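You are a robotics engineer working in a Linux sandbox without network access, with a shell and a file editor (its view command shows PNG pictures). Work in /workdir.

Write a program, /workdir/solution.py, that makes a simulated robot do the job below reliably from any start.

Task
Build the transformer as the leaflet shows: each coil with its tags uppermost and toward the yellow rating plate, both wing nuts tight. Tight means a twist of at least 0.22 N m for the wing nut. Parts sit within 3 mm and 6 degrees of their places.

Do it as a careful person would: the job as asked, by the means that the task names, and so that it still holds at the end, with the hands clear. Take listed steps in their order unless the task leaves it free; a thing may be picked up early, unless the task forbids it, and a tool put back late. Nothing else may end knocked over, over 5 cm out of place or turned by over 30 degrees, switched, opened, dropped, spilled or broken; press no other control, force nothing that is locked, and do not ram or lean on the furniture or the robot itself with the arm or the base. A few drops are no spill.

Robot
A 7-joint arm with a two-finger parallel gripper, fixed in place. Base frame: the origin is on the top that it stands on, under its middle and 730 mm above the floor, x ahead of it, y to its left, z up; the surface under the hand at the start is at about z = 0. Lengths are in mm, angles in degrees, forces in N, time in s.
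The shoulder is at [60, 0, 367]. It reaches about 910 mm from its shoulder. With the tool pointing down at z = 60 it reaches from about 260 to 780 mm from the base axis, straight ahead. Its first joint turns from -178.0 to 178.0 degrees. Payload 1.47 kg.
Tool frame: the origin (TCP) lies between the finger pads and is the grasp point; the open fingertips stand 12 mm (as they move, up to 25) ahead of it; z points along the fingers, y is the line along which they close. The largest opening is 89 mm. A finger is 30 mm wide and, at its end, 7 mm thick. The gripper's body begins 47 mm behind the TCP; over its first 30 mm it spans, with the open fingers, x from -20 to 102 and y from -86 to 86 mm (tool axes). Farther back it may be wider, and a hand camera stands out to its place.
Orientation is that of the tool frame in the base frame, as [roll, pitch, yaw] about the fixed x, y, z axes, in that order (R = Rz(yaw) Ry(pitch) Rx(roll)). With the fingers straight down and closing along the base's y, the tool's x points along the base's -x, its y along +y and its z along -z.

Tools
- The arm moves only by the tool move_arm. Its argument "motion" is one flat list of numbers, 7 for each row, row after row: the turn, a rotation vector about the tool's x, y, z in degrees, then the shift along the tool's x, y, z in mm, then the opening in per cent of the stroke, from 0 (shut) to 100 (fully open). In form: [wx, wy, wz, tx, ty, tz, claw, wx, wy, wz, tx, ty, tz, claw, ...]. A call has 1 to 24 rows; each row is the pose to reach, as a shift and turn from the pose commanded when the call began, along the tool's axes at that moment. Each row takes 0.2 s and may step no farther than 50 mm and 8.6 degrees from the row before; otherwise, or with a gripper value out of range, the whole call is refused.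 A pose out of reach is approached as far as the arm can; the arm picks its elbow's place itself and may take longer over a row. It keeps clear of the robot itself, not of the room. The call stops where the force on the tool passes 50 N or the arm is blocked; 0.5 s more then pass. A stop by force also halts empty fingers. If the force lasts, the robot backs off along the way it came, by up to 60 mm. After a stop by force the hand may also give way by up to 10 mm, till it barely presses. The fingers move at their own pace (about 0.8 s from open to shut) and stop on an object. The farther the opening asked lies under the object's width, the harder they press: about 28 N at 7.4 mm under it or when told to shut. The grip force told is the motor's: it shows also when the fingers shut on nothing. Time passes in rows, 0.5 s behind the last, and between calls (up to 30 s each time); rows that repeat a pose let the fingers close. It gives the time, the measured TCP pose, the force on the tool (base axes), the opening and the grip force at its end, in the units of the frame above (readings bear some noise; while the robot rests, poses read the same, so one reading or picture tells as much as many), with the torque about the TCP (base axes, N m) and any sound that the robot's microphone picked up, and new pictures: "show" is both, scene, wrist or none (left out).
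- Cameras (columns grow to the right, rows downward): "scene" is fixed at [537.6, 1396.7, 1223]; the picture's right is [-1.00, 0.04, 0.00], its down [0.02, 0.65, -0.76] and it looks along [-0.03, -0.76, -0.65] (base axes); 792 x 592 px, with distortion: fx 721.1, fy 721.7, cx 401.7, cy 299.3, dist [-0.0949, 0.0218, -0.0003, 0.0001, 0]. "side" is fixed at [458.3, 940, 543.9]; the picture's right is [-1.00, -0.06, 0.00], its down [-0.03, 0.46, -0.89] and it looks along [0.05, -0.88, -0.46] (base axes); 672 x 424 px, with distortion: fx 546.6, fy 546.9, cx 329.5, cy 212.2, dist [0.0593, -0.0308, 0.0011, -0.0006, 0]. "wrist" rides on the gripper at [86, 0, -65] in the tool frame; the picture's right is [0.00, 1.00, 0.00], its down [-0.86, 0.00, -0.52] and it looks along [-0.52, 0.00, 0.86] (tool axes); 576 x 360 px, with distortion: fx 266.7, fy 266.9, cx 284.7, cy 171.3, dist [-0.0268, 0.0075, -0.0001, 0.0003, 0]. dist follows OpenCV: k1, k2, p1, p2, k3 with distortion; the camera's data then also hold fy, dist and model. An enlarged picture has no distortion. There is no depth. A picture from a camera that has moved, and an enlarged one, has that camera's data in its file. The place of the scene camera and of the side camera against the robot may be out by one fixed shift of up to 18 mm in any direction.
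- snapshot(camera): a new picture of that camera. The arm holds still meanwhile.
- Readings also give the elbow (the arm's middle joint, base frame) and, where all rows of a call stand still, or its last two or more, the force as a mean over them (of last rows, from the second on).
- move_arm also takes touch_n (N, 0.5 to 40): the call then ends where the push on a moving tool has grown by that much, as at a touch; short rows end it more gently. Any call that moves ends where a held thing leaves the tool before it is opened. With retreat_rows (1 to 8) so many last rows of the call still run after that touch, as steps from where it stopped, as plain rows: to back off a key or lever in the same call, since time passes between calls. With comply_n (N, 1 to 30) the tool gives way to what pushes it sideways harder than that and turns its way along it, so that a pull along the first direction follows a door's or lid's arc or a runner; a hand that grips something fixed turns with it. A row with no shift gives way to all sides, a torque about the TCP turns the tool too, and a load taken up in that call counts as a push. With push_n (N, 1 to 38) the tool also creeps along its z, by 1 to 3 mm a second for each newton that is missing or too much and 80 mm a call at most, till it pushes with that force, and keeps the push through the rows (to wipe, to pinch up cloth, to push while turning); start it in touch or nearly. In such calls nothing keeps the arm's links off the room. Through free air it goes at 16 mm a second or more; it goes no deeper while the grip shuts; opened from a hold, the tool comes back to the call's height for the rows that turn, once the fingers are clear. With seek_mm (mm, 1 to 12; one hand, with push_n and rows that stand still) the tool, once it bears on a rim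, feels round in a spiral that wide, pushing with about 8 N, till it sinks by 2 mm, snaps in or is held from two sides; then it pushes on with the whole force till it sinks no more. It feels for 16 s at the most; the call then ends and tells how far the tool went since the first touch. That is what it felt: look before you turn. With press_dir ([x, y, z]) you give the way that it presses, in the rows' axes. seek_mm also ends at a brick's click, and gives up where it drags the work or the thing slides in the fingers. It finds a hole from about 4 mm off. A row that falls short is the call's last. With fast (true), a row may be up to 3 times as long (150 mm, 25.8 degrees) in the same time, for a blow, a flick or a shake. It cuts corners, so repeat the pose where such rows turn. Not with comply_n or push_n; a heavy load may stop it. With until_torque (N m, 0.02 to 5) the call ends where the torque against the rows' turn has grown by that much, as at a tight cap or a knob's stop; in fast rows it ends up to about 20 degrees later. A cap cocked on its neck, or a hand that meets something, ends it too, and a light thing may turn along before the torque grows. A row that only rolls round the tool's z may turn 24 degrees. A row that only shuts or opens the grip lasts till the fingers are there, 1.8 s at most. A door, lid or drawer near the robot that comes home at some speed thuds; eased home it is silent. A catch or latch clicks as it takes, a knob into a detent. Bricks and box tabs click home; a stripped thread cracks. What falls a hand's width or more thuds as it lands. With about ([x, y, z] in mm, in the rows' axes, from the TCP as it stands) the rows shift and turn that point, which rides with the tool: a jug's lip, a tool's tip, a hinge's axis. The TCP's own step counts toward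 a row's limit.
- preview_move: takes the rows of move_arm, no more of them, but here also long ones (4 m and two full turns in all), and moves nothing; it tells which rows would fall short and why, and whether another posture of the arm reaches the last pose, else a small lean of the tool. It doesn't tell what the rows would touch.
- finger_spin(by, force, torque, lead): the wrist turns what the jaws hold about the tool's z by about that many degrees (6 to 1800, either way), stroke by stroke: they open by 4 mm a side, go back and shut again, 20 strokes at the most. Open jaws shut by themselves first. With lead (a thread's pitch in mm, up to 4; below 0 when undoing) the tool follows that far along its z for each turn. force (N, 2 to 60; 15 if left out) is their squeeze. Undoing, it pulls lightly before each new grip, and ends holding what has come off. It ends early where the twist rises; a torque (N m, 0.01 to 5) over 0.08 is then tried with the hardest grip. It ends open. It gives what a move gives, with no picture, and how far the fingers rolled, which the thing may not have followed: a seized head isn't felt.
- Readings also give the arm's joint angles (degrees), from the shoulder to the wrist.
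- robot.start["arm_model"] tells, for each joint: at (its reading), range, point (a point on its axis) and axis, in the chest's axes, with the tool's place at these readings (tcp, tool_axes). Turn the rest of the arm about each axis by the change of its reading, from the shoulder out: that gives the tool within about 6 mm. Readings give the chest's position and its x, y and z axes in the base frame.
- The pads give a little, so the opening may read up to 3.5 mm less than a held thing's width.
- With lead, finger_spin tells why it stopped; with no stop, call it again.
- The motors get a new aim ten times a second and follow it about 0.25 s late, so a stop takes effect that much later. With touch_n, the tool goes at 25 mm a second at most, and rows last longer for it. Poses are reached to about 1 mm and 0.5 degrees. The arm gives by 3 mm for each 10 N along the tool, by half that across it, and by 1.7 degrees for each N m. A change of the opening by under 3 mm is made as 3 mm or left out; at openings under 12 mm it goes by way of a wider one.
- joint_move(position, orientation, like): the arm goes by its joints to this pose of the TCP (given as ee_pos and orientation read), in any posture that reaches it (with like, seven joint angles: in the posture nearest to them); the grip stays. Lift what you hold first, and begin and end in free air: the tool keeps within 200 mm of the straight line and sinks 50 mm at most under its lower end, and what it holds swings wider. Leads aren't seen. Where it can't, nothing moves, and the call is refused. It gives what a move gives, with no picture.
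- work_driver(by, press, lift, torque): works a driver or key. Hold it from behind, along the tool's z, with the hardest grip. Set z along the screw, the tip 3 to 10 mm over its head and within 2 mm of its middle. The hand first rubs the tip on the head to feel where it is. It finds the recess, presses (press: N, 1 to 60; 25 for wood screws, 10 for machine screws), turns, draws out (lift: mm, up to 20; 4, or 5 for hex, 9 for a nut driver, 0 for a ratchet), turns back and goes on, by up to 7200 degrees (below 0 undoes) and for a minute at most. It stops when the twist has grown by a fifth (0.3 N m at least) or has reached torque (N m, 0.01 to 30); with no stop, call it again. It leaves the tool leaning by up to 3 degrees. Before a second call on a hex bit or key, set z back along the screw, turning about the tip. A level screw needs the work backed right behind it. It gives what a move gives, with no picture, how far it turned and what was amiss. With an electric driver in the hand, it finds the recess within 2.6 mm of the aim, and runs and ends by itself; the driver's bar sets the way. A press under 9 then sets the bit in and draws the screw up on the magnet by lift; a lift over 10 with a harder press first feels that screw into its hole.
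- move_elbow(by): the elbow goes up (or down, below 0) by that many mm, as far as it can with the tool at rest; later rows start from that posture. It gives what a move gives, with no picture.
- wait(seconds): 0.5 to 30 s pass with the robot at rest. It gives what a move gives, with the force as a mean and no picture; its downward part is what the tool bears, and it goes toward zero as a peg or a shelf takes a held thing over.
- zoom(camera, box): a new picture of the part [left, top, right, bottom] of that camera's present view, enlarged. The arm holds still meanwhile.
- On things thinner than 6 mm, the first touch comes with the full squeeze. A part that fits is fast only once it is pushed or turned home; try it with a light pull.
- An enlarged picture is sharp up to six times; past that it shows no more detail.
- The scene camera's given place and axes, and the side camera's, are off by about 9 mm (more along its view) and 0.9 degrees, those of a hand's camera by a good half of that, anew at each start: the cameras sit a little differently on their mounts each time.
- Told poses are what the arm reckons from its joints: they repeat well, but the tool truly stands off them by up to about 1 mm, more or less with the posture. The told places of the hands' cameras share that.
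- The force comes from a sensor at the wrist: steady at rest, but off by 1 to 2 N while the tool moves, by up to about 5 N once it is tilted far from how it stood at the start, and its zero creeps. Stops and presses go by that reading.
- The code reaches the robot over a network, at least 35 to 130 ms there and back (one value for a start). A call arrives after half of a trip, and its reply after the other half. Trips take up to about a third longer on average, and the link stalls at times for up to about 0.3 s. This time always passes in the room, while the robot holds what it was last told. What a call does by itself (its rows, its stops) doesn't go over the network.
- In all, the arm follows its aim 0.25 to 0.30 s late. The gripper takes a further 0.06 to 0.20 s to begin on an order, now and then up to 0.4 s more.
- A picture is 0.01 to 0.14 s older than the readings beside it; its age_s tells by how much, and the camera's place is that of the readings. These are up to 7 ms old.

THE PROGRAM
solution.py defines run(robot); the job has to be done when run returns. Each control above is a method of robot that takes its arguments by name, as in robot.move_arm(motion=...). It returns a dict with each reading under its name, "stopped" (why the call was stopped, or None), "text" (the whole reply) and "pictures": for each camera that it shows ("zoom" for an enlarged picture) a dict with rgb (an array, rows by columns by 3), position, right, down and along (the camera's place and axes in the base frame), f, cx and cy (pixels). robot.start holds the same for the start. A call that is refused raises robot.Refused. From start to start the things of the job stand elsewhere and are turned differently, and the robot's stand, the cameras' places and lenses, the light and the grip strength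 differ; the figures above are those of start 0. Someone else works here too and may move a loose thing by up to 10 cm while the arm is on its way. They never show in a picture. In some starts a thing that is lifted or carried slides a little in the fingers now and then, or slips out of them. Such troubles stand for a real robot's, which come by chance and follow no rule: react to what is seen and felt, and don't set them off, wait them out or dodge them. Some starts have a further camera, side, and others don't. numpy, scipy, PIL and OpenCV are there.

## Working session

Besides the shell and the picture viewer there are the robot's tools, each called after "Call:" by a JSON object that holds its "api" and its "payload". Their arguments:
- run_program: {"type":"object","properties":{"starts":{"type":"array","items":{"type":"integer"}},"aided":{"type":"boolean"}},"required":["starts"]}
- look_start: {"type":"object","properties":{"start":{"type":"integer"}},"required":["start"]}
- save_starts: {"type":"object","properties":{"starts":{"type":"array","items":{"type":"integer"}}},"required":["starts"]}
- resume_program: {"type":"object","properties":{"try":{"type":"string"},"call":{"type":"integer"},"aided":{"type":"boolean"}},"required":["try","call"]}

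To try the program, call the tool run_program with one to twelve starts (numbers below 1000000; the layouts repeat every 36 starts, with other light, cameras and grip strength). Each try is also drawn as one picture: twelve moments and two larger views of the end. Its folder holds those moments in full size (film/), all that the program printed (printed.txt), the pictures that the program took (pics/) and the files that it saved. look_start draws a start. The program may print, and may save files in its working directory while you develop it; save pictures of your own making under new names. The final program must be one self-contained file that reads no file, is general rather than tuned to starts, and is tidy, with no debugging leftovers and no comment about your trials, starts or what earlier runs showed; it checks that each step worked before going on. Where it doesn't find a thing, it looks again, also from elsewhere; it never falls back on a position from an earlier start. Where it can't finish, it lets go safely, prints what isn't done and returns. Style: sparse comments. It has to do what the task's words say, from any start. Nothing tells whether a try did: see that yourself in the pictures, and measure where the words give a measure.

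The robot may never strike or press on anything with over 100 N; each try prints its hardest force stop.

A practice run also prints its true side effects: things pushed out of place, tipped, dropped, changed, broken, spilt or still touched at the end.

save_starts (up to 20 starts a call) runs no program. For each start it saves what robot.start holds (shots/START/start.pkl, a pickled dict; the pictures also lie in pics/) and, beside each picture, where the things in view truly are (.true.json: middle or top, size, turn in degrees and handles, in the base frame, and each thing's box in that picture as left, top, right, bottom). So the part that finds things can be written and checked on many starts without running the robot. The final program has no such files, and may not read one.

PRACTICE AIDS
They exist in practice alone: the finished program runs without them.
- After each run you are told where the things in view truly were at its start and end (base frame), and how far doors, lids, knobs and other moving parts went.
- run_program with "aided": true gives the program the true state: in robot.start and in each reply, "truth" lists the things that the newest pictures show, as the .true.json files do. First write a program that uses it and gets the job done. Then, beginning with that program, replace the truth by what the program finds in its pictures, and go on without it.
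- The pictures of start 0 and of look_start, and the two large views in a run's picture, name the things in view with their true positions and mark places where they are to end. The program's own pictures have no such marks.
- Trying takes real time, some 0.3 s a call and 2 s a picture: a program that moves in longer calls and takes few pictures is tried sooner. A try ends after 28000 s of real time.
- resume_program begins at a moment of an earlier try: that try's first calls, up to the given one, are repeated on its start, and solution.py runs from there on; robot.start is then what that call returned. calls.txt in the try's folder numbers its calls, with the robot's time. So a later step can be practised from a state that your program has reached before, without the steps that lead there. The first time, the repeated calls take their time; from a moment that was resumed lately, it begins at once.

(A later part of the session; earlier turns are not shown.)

```bash
cd /workdir && cat src/g_bench.py
```

```text
# ---------------------------------------------------------------- the bench

SURE = 0.6


def slab(top):
    s = Shape()
    s.block(span(2000), span(2000), (-50, top))
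    return s


BARE_BENCH = Space([(slab(0), SAME, 0.7)])


def grid(xs, ys, yaws):
    return np.array([shift(x, y) @ turn(2, yaw) for x, y, yaw in itertools.product(xs, ys, yaws)])


def levelled(T):
    return shift(*T[:2, 3]) @ turn(2, heading(T[:3, 0]))


def on_bench(shape, T):
    return T[2, 3]


class Bench:
    """What is known of the core, the boards, the leaflet and the loose things."""

    def __init__(self, arm):
        self.arm = arm
        self.core = self.room = self.leaflet = None
        self.boards, self.things, self.built = {}, [], {}
        self.failed = []

    def failures(self, tool):
        """How often the hand has failed at about this pose."""
        return sum(distance < 20 and turned < 10 for distance, turned in (gap(tool, T) for T in self.failed))

    def stack(self):
        return [(seat.kind.shape, self.core @ T) for seat, T in self.built.items()]

    def bodies(self, but=None):
        """All that may hide something from the camera, but for one thing or shape."""
        bodies = [(STAND, SAME), (CORE.shape, self.core), (LEAFLET, self.leaflet), *self.stack(),
                  *self.arm.carried(), *(thing.body for thing in self.things if thing is not but)]
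        return [(shape, T) for shape, T in bodies if T is not None and shape is not but]

    def space(self, floor=0, but=None, slack=0):
        """The obstacles, less some slack, with all under the floor's height taken as one."""
        obstacles = [(STAND, SAME, 5)]
        if self.core is not None:
            obstacles += [(ROOM, self.room, 10), (CORE.shape, self.core, 1.5)]
            obstacles += [(*body, 1.5) for body in self.stack()]
            obstacles += [(BOARDS[side], T, 0.7) for side, T in self.boards.items()]
            obstacles += [(*thing.body, 2) for thing in self.things if thing is not but]
            if self.leaflet is None:
                obstacles += [(LEAFLET, self.room @ shift(x, 230), 10) for x in (-200, 200)]
            else:
                obstacles.append((LEAFLET, self.leaflet, 8))
        return Space([(slab(floor), SAME, 0.7), *((shape, T, room - slack) for shape, T, room in obstacles)])

    def hover(self, shape, T):
        """How high a thing would be over the bench, the board or the stand under it."""
        points = apply(T, shape.vertices)
        lowest, ground = points[:, 2].min(), 0
        feet = points[points[:, 2] < lowest + 2]
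        for side, deck in [*self.boards.items(), (0, self.core)]:
            if (np.abs(apply(inverse(deck), feet)[:, :2]) < ((127, 107) if side else (77, 52))).all(1).any():
                x, y, _ = apply(inverse(deck) @ T, shape.middle)
                if shape is COLLAR.shape and side and np.hypot(abs(side * x + 45) - 40, y + 45) < 12:
                    return lowest - 16
                if shape is STRAP.shape and side > 0 and np.hypot(x - 85, y - 40) < 20:
                    return lowest - 17
                ground = BOARD_TOP
        return lowest - ground

    def go(self, tool, also=()):
        """Goes to a pose by a way well over the bench; tells whether it got there."""
        arm, space = self.arm, self.space(floor=45)
        if arm.blocked(space, tool, 0):
            return False
        posture = self.space().posture(tool, arm.joints, also, 1)
        return posture is not None and arm.reach(space, posture)

    def look_at(self, point, aside=0, distance=400):
        """Brings the camera to where it sees a point at a slant; tells whether it got there."""
        bearing, above = heading(point - SHOULDER) + aside, 0 if self.arm.load is None else 80
        leans = (55, 45, 7, 31, 68) if norm((point - SHOULDER)[:2]) > 480 else (7, 17, 55, 31, -5)
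        return any(self.go(viewpoint(point, bearing + off, lean, distance, above))
                   for lean in leans for off in (0, 25, -25))

    def zoom(self, shape, T):
        return self.arm.picture(apply(T, shape.middle + 1.25 * (shape.vertices - shape.middle)))

    def spot_core(self):
        """The core as the camera sees it from here, or None."""
        wide = self.arm.picture()
        for spot in wide.yellow_spots():
            seen = identify([CORE], spot * (1, 1, 0), 20, wide, (), on_bench)
            if seen and seen.share > 0.35:
                seen = identify([CORE], seen.pose[:3, 3], 0, self.zoom(*seen.body), (), on_bench)
                if seen and seen.share > 0.5 and seen.merit > CORE.least:
                    return seen
        return None

    def find_core(self):
        """Finds the core, and from views all round it how the camera sits on the hand."""
        arm = self.arm
        for bearing, radius in itertools.product((0, 35, -35, 70, -70), (370, 290)):
            point = SHOULDER * X + rot(2, bearing) @ (radius * X)
            seen = self.spot_core() if self.go(viewpoint(point, 0.7 * bearing, 15, 400)) else None
            if seen is None:
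                continue
            self.core = self.room = levelled(seen.pose)
            pictures = list(seen.pictures)
            above = viewpoint(self.core[:3, 3] + 125 * Z, heading(self.core[:3, 3] - SHOULDER), 0, 165)
            posture = self.space(45).posture(above, arm.joints)
            for roll in (-120, -40, 40, 120) if posture is not None else ():
                if arm.reach(self.space(45), np.r_[posture[:6], roll]):
                    pictures.append(self.zoom(CORE.shape, self.core))
            starts = np.concatenate([shift(z=z) @ self.core @ grid([0], [0], (-3, 0, 3)) for z in (-9, -3, 3, 9)])
            poses = []
            for picture in pictures:
                moved, scores = picture.sweep(CORE.shape, starts, 25, 1)
                poses += [*fit(CORE.shape, moved[scores.argmax()], [picture], (1, 1, 5, 10, 10, 6),
                               reaches=(4, 3, 3, 2, 1.5, 1, 1))]
            told = arm.mount
            self.core = calibrate(arm, CORE.shape, pictures, poses)
            shares = [judge(CORE.shape, self.core, picture)[1] for picture in pictures]
            if len(shares) > 3 and min(shares) > 0.45:
                return
            arm.mount = told
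        raise GiveUp('the core was not found')

    def fit_core(self, guess):
        """The core's pose near a guess, and the share of its edges that bears this out."""
        before, self.core = self.core, guess
        picture, others = self.zoom(CORE.shape, guess), self.bodies(CORE.shape)
        self.core = before
        T = fit(CORE.shape, guess, [picture], (0.15, 0.15, 3, 4, 4, 0.5), others,
                (5, 4, 3, 2, 1.5, 1, 1))[0]
        return T, judge(CORE.shape, T, picture, others)[1]

    def follow_core(self, *guesses):
        """Measures where the core stands now; tells whether it was seen."""
        T, share = max(map(self.fit_core, guesses or [self.core]), key=lambda found: found[1])
        seen = share > (0.55 if guesses else 0.47)
        if seen:
            self.core = T
        return seen

    def refind_core(self):
        """Looks from farther off for a core that may have been moved."""
        steps = range(-105, 106, 35)
        for aside in (0, 40, -40):
            if self.look_at(self.core[:3, 3], aside):
                poses = self.core @ grid(steps, steps, range(-45, 46, 3))
                poses, scores = self.arm.picture().sweep(CORE.shape, poses, 20, 3, self.arm.carried())
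                if self.follow_core(self.core, *poses[np.argsort(-scores)[:3]]):
                    return
        raise Trouble('the core is not where it was')

    def fixture(self, shape, poses, picture):
        """The best of some poses for a thing that stands level, or None."""
        others = self.bodies(shape)
        poses, scores = picture.sweep(shape, self.room @ poses, 20, 3, others)
        fits = [fit(shape, T, [picture], (0.05, 0.05, 5, 15, 15, 0.5), others, (12, 8, 5, 3, 2, 2))[0]
                for T in poses[np.argsort(-scores)[:8]]]
        best = max(fits, key=lambda T: judge(shape, T, picture, others)[0])
        return levelled(best) if judge(shape, best, picture, others)[1] > SURE else None

    def find_leaflet(self):
        for aside in (0, 35, -35):
            if self.leaflet is None and self.look_at(apply(self.room, (0, 230, 100)), aside, 450):
                poses = grid(range(-240, 241, 30), range(220, 341, 15), range(-12, 13, 3))
                self.leaflet = self.fixture(LEAFLET, poses, self.arm.picture())

    def missing(self):
        kinds = [each.kind for each in (*self.things, *self.built)]
        return [kind for kind in KINDS if kinds.count(kind) < kind.count]

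    def add(self, thing):
        """Notes a thing; a better find takes the place of one that it cuts or outnumbers."""
        if thing is None or thing.share < SURE or thing.merit < thing.kind.least:
            return None
        rivals = [other for other in self.things if Space([(*other.body, -2)]).blocks(*thing.body, -2)]
        same = [other for other in self.things if other.kind is thing.kind]
        if not rivals and thing.kind not in self.missing():
            rivals = [min(same, key=lambda other: other.merit, default=thing)]
        if any(other.merit >= thing.merit for other in rivals):
            return None
        self.things = [other for other in self.things if other not in rivals] + [thing]
        return thing

    def inspect(self, thing):
        """Looks closely at a known thing; gives it as it is now, or None if it has gone."""
        self.things.remove(thing)
        picture, others = self.zoom(*thing.body), self.bodies()
        foot = thing.middle - Z * np.ptp(apply(thing.pose, thing.kind.shape.vertices)[:, 2]) / 2
        found = [best_twin(thing, [picture], others, self.hover),
                 identify(alike([thing.kind]), foot, 5, picture, others, self.hover)]
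        alone = best_of(found)
        if thing.pictures and alone.share > SURE - 0.1:
            views = [*thing.pictures[-2:], picture]
            both = best_of(assess(seen.kind, seen.pose, views, others, self.hover) for seen in (thing, alone))
            if judge(*both.body, picture, others)[1] > alone.share - 0.08 and self.add(both):
                return both
        return self.add(alone)

    def review(self, patience, about=np.zeros(3), within=np.inf):
        """Checks the known things that are in view, and looks for those that are missing."""
        wide = self.arm.picture()
        eye = wide.camera[:3, 3]

        def plain(point):
            return wide.grain(point) < 2 and angle(eye - point, Z) < 55 and norm(point - about) < within

        for side, shape in BOARDS.items():
            if side not in self.boards and angle(wide.camera[:3, 2], apply(self.room, 270 * side * X) - eye) < 20:
                poses = grid(side * np.arange(210, 331, 30), range(-60, 61, 30), range(-16, 17, 2))
                board = self.fixture(shape, poses, wide)
                self.boards.update({} if board is None else {side: board})
        for thing in list(self.things):
            others, points = self.bodies(thing), apply(thing.pose, thing.kind.shape.points)
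            if thing in self.things and plain(thing.middle) and wide.uncovered(points, others).mean() > 0.8:
                unsure = len(thing.pictures) < 2 and within == np.inf
                if unsure or judge(*thing.body, wide, others)[1] < 0.3:
                    self.inspect(thing)
        board_corners = [apply(T, corners((-130, -110, 9), (130, 110, 9))) for T in self.boards.values()]
        for spot in wide.busy_spots(self.bodies()):
            u, v, _ = apply(inverse(self.room), spot)
            if patience == 0 or not self.missing():
                break
            if not (abs(u) < 620 and -350 < v < 330 and plain(spot) and wide.uncovered(spot, self.bodies(), 9)):
                continue
            if patience < 5 and any(norm(points - spot).min() < 14 for points in board_corners):
                continue
            picture = self.arm.picture(spot + corners((-70, -70, 0), (70, 70, 0)))
            seen = identify(alike(self.missing()), spot * (1, 1, 0) + 5 * Z, 22, picture, self.bodies(), self.hover)
            patience -= self.add(seen) is None

    def seated(self, seat):
        """Whether a part is seen on its seat, or a nut anywhere on its stud; notes it as built."""
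        kind, home = seat.kind, self.core @ seat.pose
        picture, others = self.zoom(kind.shape, home), self.bodies()
        starts = [home]
        if kind is NUT:
            starts = [shift(z=z) @ home @ turn(2, yaw) for z in (0, 5) for yaw in range(0, 180, 15)]
        fits = (fit(kind.shape, T, [picture], (3, 3, 8, 1, 1, 2), others) for T in starts)
        seen = max((rated(kind, kind.shape, T, [picture], others) for T in fits),
                   key=lambda thing: thing.merit)
        off = inverse(home) @ seen.pose
        self.seen = (off, (seen.merit, seen.share))
        if seen.share < 0.52 or seen.merit < 0.3 * kind.least or norm(off[:2, 3]) > 2.5:
            return False
        if kind is not NUT and (abs(off[2, 3]) > 3 or gap(off, SAME)[1] > 6):
            return False
        as_seen = shift(z=off[2, 3]) @ turn(2, heading(off[:3, 0]))
        self.built[seat] = seat.pose @ (as_seen if kind is NUT else SAME)
        return True

    def examine(self, seat):
        """Tells whether a part has got to its seat; one that hangs over it is noted as loose."""
        if self.seated(seat):
            return True
        for aside in (-40, 40):
            if self.look_at(apply(self.core, (seat.x, 0, seat.z)), aside, 280):
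                if not self.follow_core():
                    self.refind_core()
                if self.seated(seat):
                    return True
        picture, others = self.zoom(CORE.shape, self.core), self.bodies()
        self.add(best_of(identify([seat.kind], apply(self.core, (seat.x, 0, z)), 15, picture, others, self.hover)
                         for z in np.arange(seat.z, seat.rim + 8, 8)))
        return False

    def views(self):
        """Places to look at and how far aside from, the likeliest first."""
        places = [(-280, 10), (280, 10), (0, -130), (-330, -150), (330, -150), (-450, 100), (450, 100),
                  (-150, 130), (150, 130)]
        return [(apply(self.room, (u, v, 0)), aside) for u, v in places for aside in (-35, 35)]

    def look_about(self, point):
        """Looks for what is missing near a point."""
        for aside in (-35, 35):
            if self.missing() and self.look_at(point * (1, 1, 0), aside, 380):
                self.review(4)

    def trace(self, thing):
        """Looks where a thing should be now, and about that place if it isn't there."""
        if self.inspect(thing) is None:
            self.review(3, thing.middle, 130)
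            self.look_about(thing.middle)

    def search(self, kind):
        """Looks all over the bench for a kind of thing, the second time from nearer."""
        for (patience, off, distance), (point, aside) in itertools.product(((4, 0, 400), (20, 20, 320)), self.views()):
            if any(thing.kind is kind for thing in self.things):
                return
            if self.look_at(point, aside + off, distance):
                self.review(patience)

    def explore(self):
        self.find_core()
        self.find_leaflet()
        for k, (point, aside) in enumerate(self.views()):
            if k >= 4 and not self.missing():
                break
            if self.look_at(point, aside):
                self.review(3 if k < 4 else 6)
```

```bash
cd /workdir && cat src/h_plan.py
```

```text
# ---------------------------------------------------------------- planning

LIFT, STEEP = 55, 13
OVER_CORE = STUD_TOP + 12
REGRIP = 100


@dataclass(eq=False)
class Pinch:
    """Two sides to hold a thing by, and how deep and how far aside their middle may lie on the pads."""
    axis: np.ndarray
    centre: np.ndarray
    width: float
    depths: tuple = ()
    least_depth: float = 0
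    slides: tuple = (0, -9, 9)
    rolls: tuple = tuple(range(0, 360, 15))
    flat: bool = True
    cost: float = 0

    def held(self, tool, T):
        """A thing's pose in the tool's frame once the fingers have closed on it."""
        T = inverse(tool) @ T
        centre, normal = apply(T, self.centre), T[:3, :3] @ self.axis
        R = swing(normal, np.sign(normal[1]) * Y) if self.flat else np.eye(3)
        return pose(R, centre * (1, 0, 1)) @ shift(*-centre) @ T


@dataclass(eq=False)
class Handling:
    """How a kind is held, which of its poses are the same, and its rests with the regrips they cost."""
    pinches: list
    same: list
    rests: list


def symmetries(step, height=None):
    flips = [SAME] if height is None else [SAME, shift(z=height) @ turn(0, 180)]
    return [turn(2, yaw) @ flip for yaw in range(0, 360, step) for flip in flips]


def coil_handling(height):
    half = height / 2
    pinches = [Pinch(X, half * Z, 50, (half - 2, half - 7, 0), -8),
               Pinch(Z, half * Z, height, (15, 5), -10, cost=5)]
    return Handling(pinches, [SAME], [(Z, 0), (-Y, 1), (-Z, 2), (X, 2), (-X, 2)])


WINGS = Pinch(Y, 15 * Z, 3.4, (4,), 3, (0,), (180,))
ONE_WING = [Pinch(Y, 15 * Z + 14 * side * X, 3.4, (5, 3), 1, (0, -5, 5),
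                  tuple(180 + side * np.array((30, 45, 60, 75, 90))), cost=20) for side in (-1, 1)]
WING_TIPS = Pinch(X, 18 * Z, 38, flat=False)
NUT_ENDS = Pinch(Z, 10.5 * Z, 21, cost=20)
HANDLING = {
    COLLAR: Handling([Pinch(axis, 3 * Z, 47.6, (6, 4, 1.8), -1) for axis in (X, Y)],
                     symmetries(90, 6), [(Z, 0), (-Z, 0)]),
    YELLOW: coil_handling(30),
    GREEN: coil_handling(24),
    YOKE: Handling([Pinch(Y, 12 * Z, 25, (9, 5, 1), -5), Pinch(Z, 12 * Z, 24, (9, 5, 1), -5)],
                   symmetries(180, 24), [(Z, 0), (-Z, 0), (X, 1), (-X, 1), (Y, 2), (-Y, 2)]),
    STRAP: Handling([Pinch(Y, 2.25 * Z, 30, (6, 4, 1.3), -0.5)], symmetries(180, 4.5), [(Z, 0), (-Z, 0)]),
    NUT: Handling([WINGS, *ONE_WING], symmetries(30),
                  [(Z, 0), *((rot(2, roll) @ Y, 1) for roll in (0, 17, -17, 180, 163, -163))])}


@dataclass(eq=False)
class Seat:
    """Where a part belongs, in the frame of the core."""
    kind: Kind
    x: float
    z: float

    @property
    def pose(self):
        return shift(self.x, 0, self.z)

    @property
    def rim(self):
        """The height at which the part meets the leg or the stud."""
        return LEG_TOP if self.z < LEG_TOP else STUD_TOP

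    @property
    def slack(self):
        """How high over its seat the part may be let go to slide down."""
        return LEG_TOP - 10 - self.z if self.z < LEG_TOP else 3


SEATS = [*(Seat(kind, x, z) for kind, z in ((COLLAR, 36), (YELLOW, 42), (COLLAR, 72), (GREEN, 78)) for x in LEGS),
         Seat(YOKE, 0, LEG_TOP), Seat(STRAP, 0, 129), *(Seat(NUT, x, 133.5) for x in LEGS)]


@dataclass(eq=False)
class Grip:
    cost: float
    pinch: Pinch
    tool: np.ndarray
    opening: float = 0
    slant: float = 0
    grazing: bool = False
    push: np.ndarray = None

    def raised(self, height):
        """The tool's pose on its way in, which runs along the pads and ends steeply."""
        up = Z - self.tool[:3, 1] * self.tool[2, 1]
        back = self.tool[:3, 2] - up * self.tool[2, 2] / up[2]
        return shift(*height * up / up[2] - self.slant * max(height - STEEP, 0) * unit(back)) @ self.tool


def lean(tools):
    return np.degrees(np.arccos(np.clip(-tools[..., 2, 2], -1, 1)))


def squared(thing):
    """A thing's pose, with a tilt taken out that is too small to be true."""
    up = thing.pose[2, :3]
    axis = np.round(up / np.abs(up).max() * 0.51)
    if angle(up, axis) > (7 if thing.kind is NUT and axis[2] else 3):
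        return thing.pose
    return nudged(thing.pose, thing.middle, np.r_[np.radians(rotvec(swing(thing.pose[:3, :3] @ axis, Z))), 0, 0, 0])


def grazing_grips(T):
    """A lying nut's wings are so low that the fingers have to close along the ground."""
    lowest, grips = apply(T, NUT.shape.vertices)[:, 2].min(), []
    for pinch, (x, z), steepest in ((WING_TIPS, WING[2], 0.45), (NUT_ENDS, WING[3], 0.25)):
        normal, centre = T[:3, :3] @ pinch.axis, apply(T, pinch.centre)
        touched = apply(T, [(side * x, 1.7 * np.sign(T[2, 1]), z) for side in (-1, 1)])
        for ground, side, tilt, slide in itertools.product(
                {lowest, max(lowest, BOARD_TOP)}, (-90, 90), range(-44, 45, 11), (0, -5, 5, -9, 9, -11.5, 11.5)):
            R = rot(2, heading(normal) + side) @ rot(0, 180) @ rot(1, tilt)
            tip = centre + slide * R[:, 0]
            tip += R[:, 2] * (ground + 15 * abs(R[2, 0]) - tip[2]) / R[2, 2]
            across, _, ahead = ((touched - tip) @ R).T
            margin = min(15 - np.abs(across).max(), -ahead.max())
            if margin > 1.2 and abs(normal[2]) < steepest:
                cost = pinch.cost + (REGRIP + abs(tilt) if tilt else 0) + 4 * max(5 - margin, 0) + 0.3 * abs(slide)
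                tool = pose(R, tip + Z - fingertip(pinch.width) * R[:, 2])
                grips.append(Grip(cost + ground - lowest, pinch, tool, grazing=True))
    return grips


def all_grips(kind, T, present):
    """All ways to close the fingers on a thing, the plainest first."""
    grips = grazing_grips(T) if kind is NUT else []
    for pinch in HANDLING[kind].pinches:
        normal, centre = T[:3, :3] @ pinch.axis, apply(T, pinch.centre)
        slope = 90 - angle(normal, Z)
        roll, side, depth, slide = np.array(list(
            itertools.product(pinch.rolls, (0, 180), pinch.depths, pinch.slides))).T
        offsets = pose(rot(2, 0 * side), np.c_[-slide, 0 * slide, depth - fingertip(pinch.width)])
        square = T @ pose(swing(Y, pinch.axis), pinch.centre) @ turn(1, roll) @ turn(2, side) @ offsets
        for skew in {0, -round(slope), -12, 12, -24, 24}:
            if abs(slope + skew) > 40 or abs(skew) > 30:
                continue
            tools = nudged(square, centre, np.r_[np.radians(skew) * unit(np.cross(normal, Z)), 0, 0, 0])
            costs = (pinch.cost + 0.4 * lean(tools) + abs(skew) + 0.8 * np.abs(slide)
                     + 15 * (max(pinch.depths) - depth) / (max(pinch.depths) - pinch.least_depth))
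            deep = depth - pinch.width / 2 * np.sin(np.radians(abs(skew))) >= pinch.least_depth
            good = (lean(tools) < 70) & deep
            grips += [Grip(cost, pinch, tool) for cost, tool in zip(costs[good], tools[good])]
    for grip in grips:
        grip.cost += 2 * norm(grip.tool[:3, 0] - present[:3, 0])
    return sorted(grips, key=lambda grip: grip.cost)


def clear(space, width, tools):
    """Whether there is room for the hand to hold a thing of this width, and to let go."""
    return not (space.blocks(hand_shape(round(width + 7)), tools) or space.blocks(finger_shape(round(width)), tools))


def placement(bench, space, seat, held, width):
    """The best way to put a held part on: cost, its pose on the core, and how far it has to slide."""
    if seat.kind is NUT and (width > 8 or angle(held[:3, 2], -Z) > 3 or norm(held[:2, 3]) > 1):
        return None
    found = []
    for same in HANDLING[seat.kind].same:
        tool = bench.core @ seat.pose @ same @ inverse(held)
        if lean(tool) > 50:
            continue
        top, slide = OVER_CORE - seat.z, None
        for rise in np.r_[np.arange(top, seat.slack, -8), np.arange(seat.slack, 0, -3), 0]:
            if not clear(space, width, shift(z=rise) @ tool):
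                break
            slide = rise
        if slide is not None and slide <= seat.slack:
            posture = space.posture(shift(z=top) @ tool, bench.arm.joints, [shift(z=slide) @ tool])
            if posture is not None:
                wrist = 0.2 * abs(posture[6] + 120) if seat.kind is NUT else 0.02 * abs(posture[6])
                cost = 0.3 * lean(tool) + 0.2 * slide + 0.02 * strain(posture[None])[0] + wrist
                found.append((cost, seat.pose @ same, slide))
    return min(found, key=lambda way: way[0], default=None)


def set_downs(kind, held, width, spare=0):
    """The ways to stand a held thing on the bench, best first: cost, and its pose over the origin."""
    wrist, found = -held[2, :3], []
    for up, regrips in HANDLING[kind].rests:
        for tipped in range(0, 31, 6) if kind is NUT and not regrips else (0,):
            side = from_rotvec(tipped * unit(np.cross(up, wrist))) @ up
            T = pose(swing(side, Z), -swing(side, Z) @ kind.shape.middle)
            T[2, 3] -= apply(T, kind.shape.vertices)[:, 2].min()
            for fall in ((0.5, 2, 3.5) if kind is NUT else (0.5, 3, 6)) if angle(side, wrist) < 70 else ():
                if clear(BARE_BENCH, width, shift(z=fall - spare) @ T @ inverse(held)):
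                    cost = REGRIP * (1 + regrips) + 0.3 * angle(side, wrist) + tipped + 7 * fall
                    found.append((cost, shift(z=fall) @ T))
                    break
    return sorted(found, key=lambda way: way[0])


def plain_set_down(kind, held, width):
    """A held thing's pose over the origin with the fingers straight down, however it then lies."""
    T = turn(0, 180) @ held
    lowest = min(apply(T, kind.shape.vertices)[:, 2].min(), -fingertip(width + 7) - 1.5)
    return shift(z=0.5 - lowest) @ T


def free_spots(bench, size):
    """Open places on the bench and the boards, where the arm reaches from all sides; near ones first."""
    space, room, spots = bench.space(), Shape(), []
    room.block(span(size), span(size), (2, 80))
    decks = [bench.room @ grid(range(-560, 561, 40), range(-260, 101, 40), [0])]
    decks += [shift(z=BOARD_TOP) @ board @ grid(range(size - 130, 131 - size, 20), range(size - 110, 111 - size, 20), [0])
              for board in bench.boards.values()]
    places = [T for T in np.concatenate(decks) if not space.blocks(room, T)]
    places.sort(key=lambda T: max(abs(norm((T[:3, 3] - SHOULDER)[:2]) - 450), 50) + 0.3 * gap(T, bench.arm.tool)[0])
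    for T in places:
        if all(norm(T[:3, 3] - spot) > 70 for spot in spots):
            spots.append(T[:3, 3])
    return spots[:6]


def free_place(bench, kind, held, width):
    """A pose in which to set a held thing down."""
    space, spots = bench.space(), free_spots(bench, 45 if kind is NUT else 65)
    ways = [T for _, T in set_downs(kind, held, width)] + [plain_set_down(kind, held, width)]
    for T, spot in itertools.product(ways, spots):
        found = []
        for place in shift(*spot) @ turn(2, range(0, 360, 30)) @ T:
            tool = place @ inverse(held)
            posture = space.posture(shift(z=LIFT) @ tool, bench.arm.joints, [tool])
            if posture is not None and clear(space, width, tool):
                lying = kind is NUT and place[2, 2] < 0.5
                wings_inward = 100 * lying * place[:3, 2] @ unit((SHOULDER - spot) * (1, 1, 0))
                found.append((strain(posture[None])[0] + 0.2 * abs(posture[6]) + wings_inward, place))
        if found:
            return min(found, key=lambda way: way[0])[1]
    return None


def finds_way_in(grip, extent, space, itself):
    """Sets the opening and the slant with which the hand gets to a grip."""
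    for grip.opening in (round(extent) + 14, round(extent) + 7):
        hand = hand_shape(min(grip.opening, 88))
        if grip.opening < FULL_WIDTH and not space.blocks(hand, grip.tool):
            for grip.slant in (0, 1, 2.2) if lean(grip.tool) > 10 else (0,):
                way = np.array([grip.raised(height) for height in (0, 6, STEEP, 22, 32, 43, LIFT)])
                if not space.blocks(hand, way) and not itself.blocks(hand, way):
                    return True
    return False


def best_grip(bench, thing, slack, seat=None):
    """The grip that gets a thing to its seat most simply, or with no seat, out of the way."""
    kind, T = thing.kind, squared(thing)
    error = bench.hover(kind.shape, T)
    error *= abs(error) < 3
    T = shift(z=-error) @ T
    space, itself = bench.space(0, thing, slack), Space([(kind.shape, T, 1)])
    outlooks, best = {}, None
    for grip in all_grips(kind, T, bench.arm.tool):
        if best is not None and (grip.cost >= best.cost or len(outlooks) > 8 and best.cost < REGRIP):
            break
        width, held = grip.pinch.width, grip.pinch.held(grip.tool, T)
        key = (width, *np.round(held * (10, 10, 10, 1)).ravel())
        if best is not None and grip.cost + outlooks.get(key, 0) >= best.cost:
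            continue
        if space.blocks(finger_shape(round(width)), grip.tool):
            continue
        extent = 2 * np.abs(apply(inverse(grip.tool) @ T, kind.shape.vertices)[:, 1]).max()
        if not finds_way_in(grip, extent, space, itself):
            continue
        posture = space.posture(grip.raised(LIFT), bench.arm.joints, [grip.tool])
        if posture is None:
            continue
        if key not in outlooks:
            ways = [seat and placement(bench, space, seat, held, width), *set_downs(kind, held, width, 2)]
            outlooks[key] = min((way[0] for way in ways if way), default=np.inf)
        cost = (grip.cost + outlooks[key] + (8 if grip.opening < extent + 10 else 0) + 3 * grip.slant
                + 0.25 * max(abs(posture[4]) - 70, 0) + 40 * bench.failures(grip.tool))
        if cost < (np.inf if best is None else best.cost):
            best = replace(grip, cost=cost, tool=shift(z=error) @ grip.tool)
    return best


def awkwardness(bench, around, thing, move):
    """How cramped, how far out of easy reach and how near an edge a thing would be after a move."""
    place = thing.middle + move
    taller = around.frames[:, 2, 3] + around.halves[:, 2] > apply(thing.pose, thing.kind.shape.vertices)[:, 2].min() + 4
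    room = beyond(place[None], around.frames[taller], around.halves[taller]).min()
    for board in bench.boards.values():
        room = min(room, abs((np.abs(apply(inverse(board), place)[:2]) - (130, 110)).max()))
    u, v, _ = apply(inverse(bench.room), place)
    from_stand = max(place[0] - 138, -125 - place[1], place[1] - 270)
    return (max(abs(norm((place - SHOULDER)[:2]) - 470) - 150, 0) - min(room - thing.kind.shape.radius, 30)
            + 3 * max(abs(u) - 580, -v - 300, 0) + 4 * max(50 - from_stand, 0))


def pushing_tools(thing, ahead):
    """Poses of the shut fingers just behind a thing: upright, leaning over it, or leaning aside."""
    points = apply(thing.pose, thing.kind.shape.vertices)
    leans = [(0, 0), (20, 0), (35, 0), *itertools.product((0, 20), (22, -22, 34, -34)), (50, 0), (0, 60), (0, -60)]
    for (tilt, bank), height, side in itertools.product(leans, (3, BOARD_TOP + 1.5), (90, -90)):
        if height < points[:, 2].max() - 3:
            R = rot(2, heading(ahead)) @ rot(0, bank) @ rot(1, tilt) @ rot(2, side) @ rot(0, 180)
            tip = thing.middle * (1, 1, 0) + 7 * np.sign(bank) * np.cross(Z, ahead)
            tip += (height + 7 * abs(R[2, 1]) + 15 * abs(R[2, 0])) * Z
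            front = R[:, 1] * np.sign(R[:, 1] @ ahead)
            behind = (((points - tip) @ front).min() - 14) / (front @ ahead)
            yield pose(R, tip + behind * ahead - fingertip(0) * R[:, 2])


def best_push(bench, thing, slack, gain):
    """How the shut fingers can push a thing to where it is less awkward by some gain, or None."""
    space, around = bench.space(0, thing, slack), bench.space(-20, thing, slack)
    moves = [length * rot(2, bearing) @ X for length in (45, 75, 110) for bearing in range(0, 360, 15)]
    costs = [awkwardness(bench, around, thing, move) + 0.15 * norm(move) for move in moves]
    limit = awkwardness(bench, around, thing, np.zeros(3)) - gain
    for k in np.argsort(costs)[:np.less(costs, limit).sum()]:
        steps = np.array([shift(*share * moves[k]) for share in np.linspace(0.2, 1, 5)])
        if around.blocks(thing.kind.shape, shift(z=3) @ steps @ thing.pose, -1.5):
            continue
        for tool, slant in itertools.product(pushing_tools(thing, unit(moves[k])), (0, 2.2)):
            if slant and lean(tool) < 50 or bench.failures(tool):
                continue
            grip = Grip(4 * REGRIP + costs[k], None, tool, slant=slant, push=moves[k])
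            way = np.r_[[grip.raised(height) for height in (LIFT, 32, STEEP, 0)], steps @ tool]
            if not space.blocks(hand_shape(0), way):
                if space.posture(way[0], bench.arm.joints, way[[3, -1]]) is not None:
                    return grip
    return None


def best_move(bench, thing, slack, seat):
    """The best grip; or a push, where there is no grip or only a chancy one."""
    grip = best_grip(bench, thing, slack, seat)
    if grip is None:
        return best_push(bench, thing, slack, -15)
    if grip.grazing and lean(grip.tool) > 25 or bench.failures(grip.tool):
        return best_push(bench, thing, slack, 10) or grip
    return grip
```

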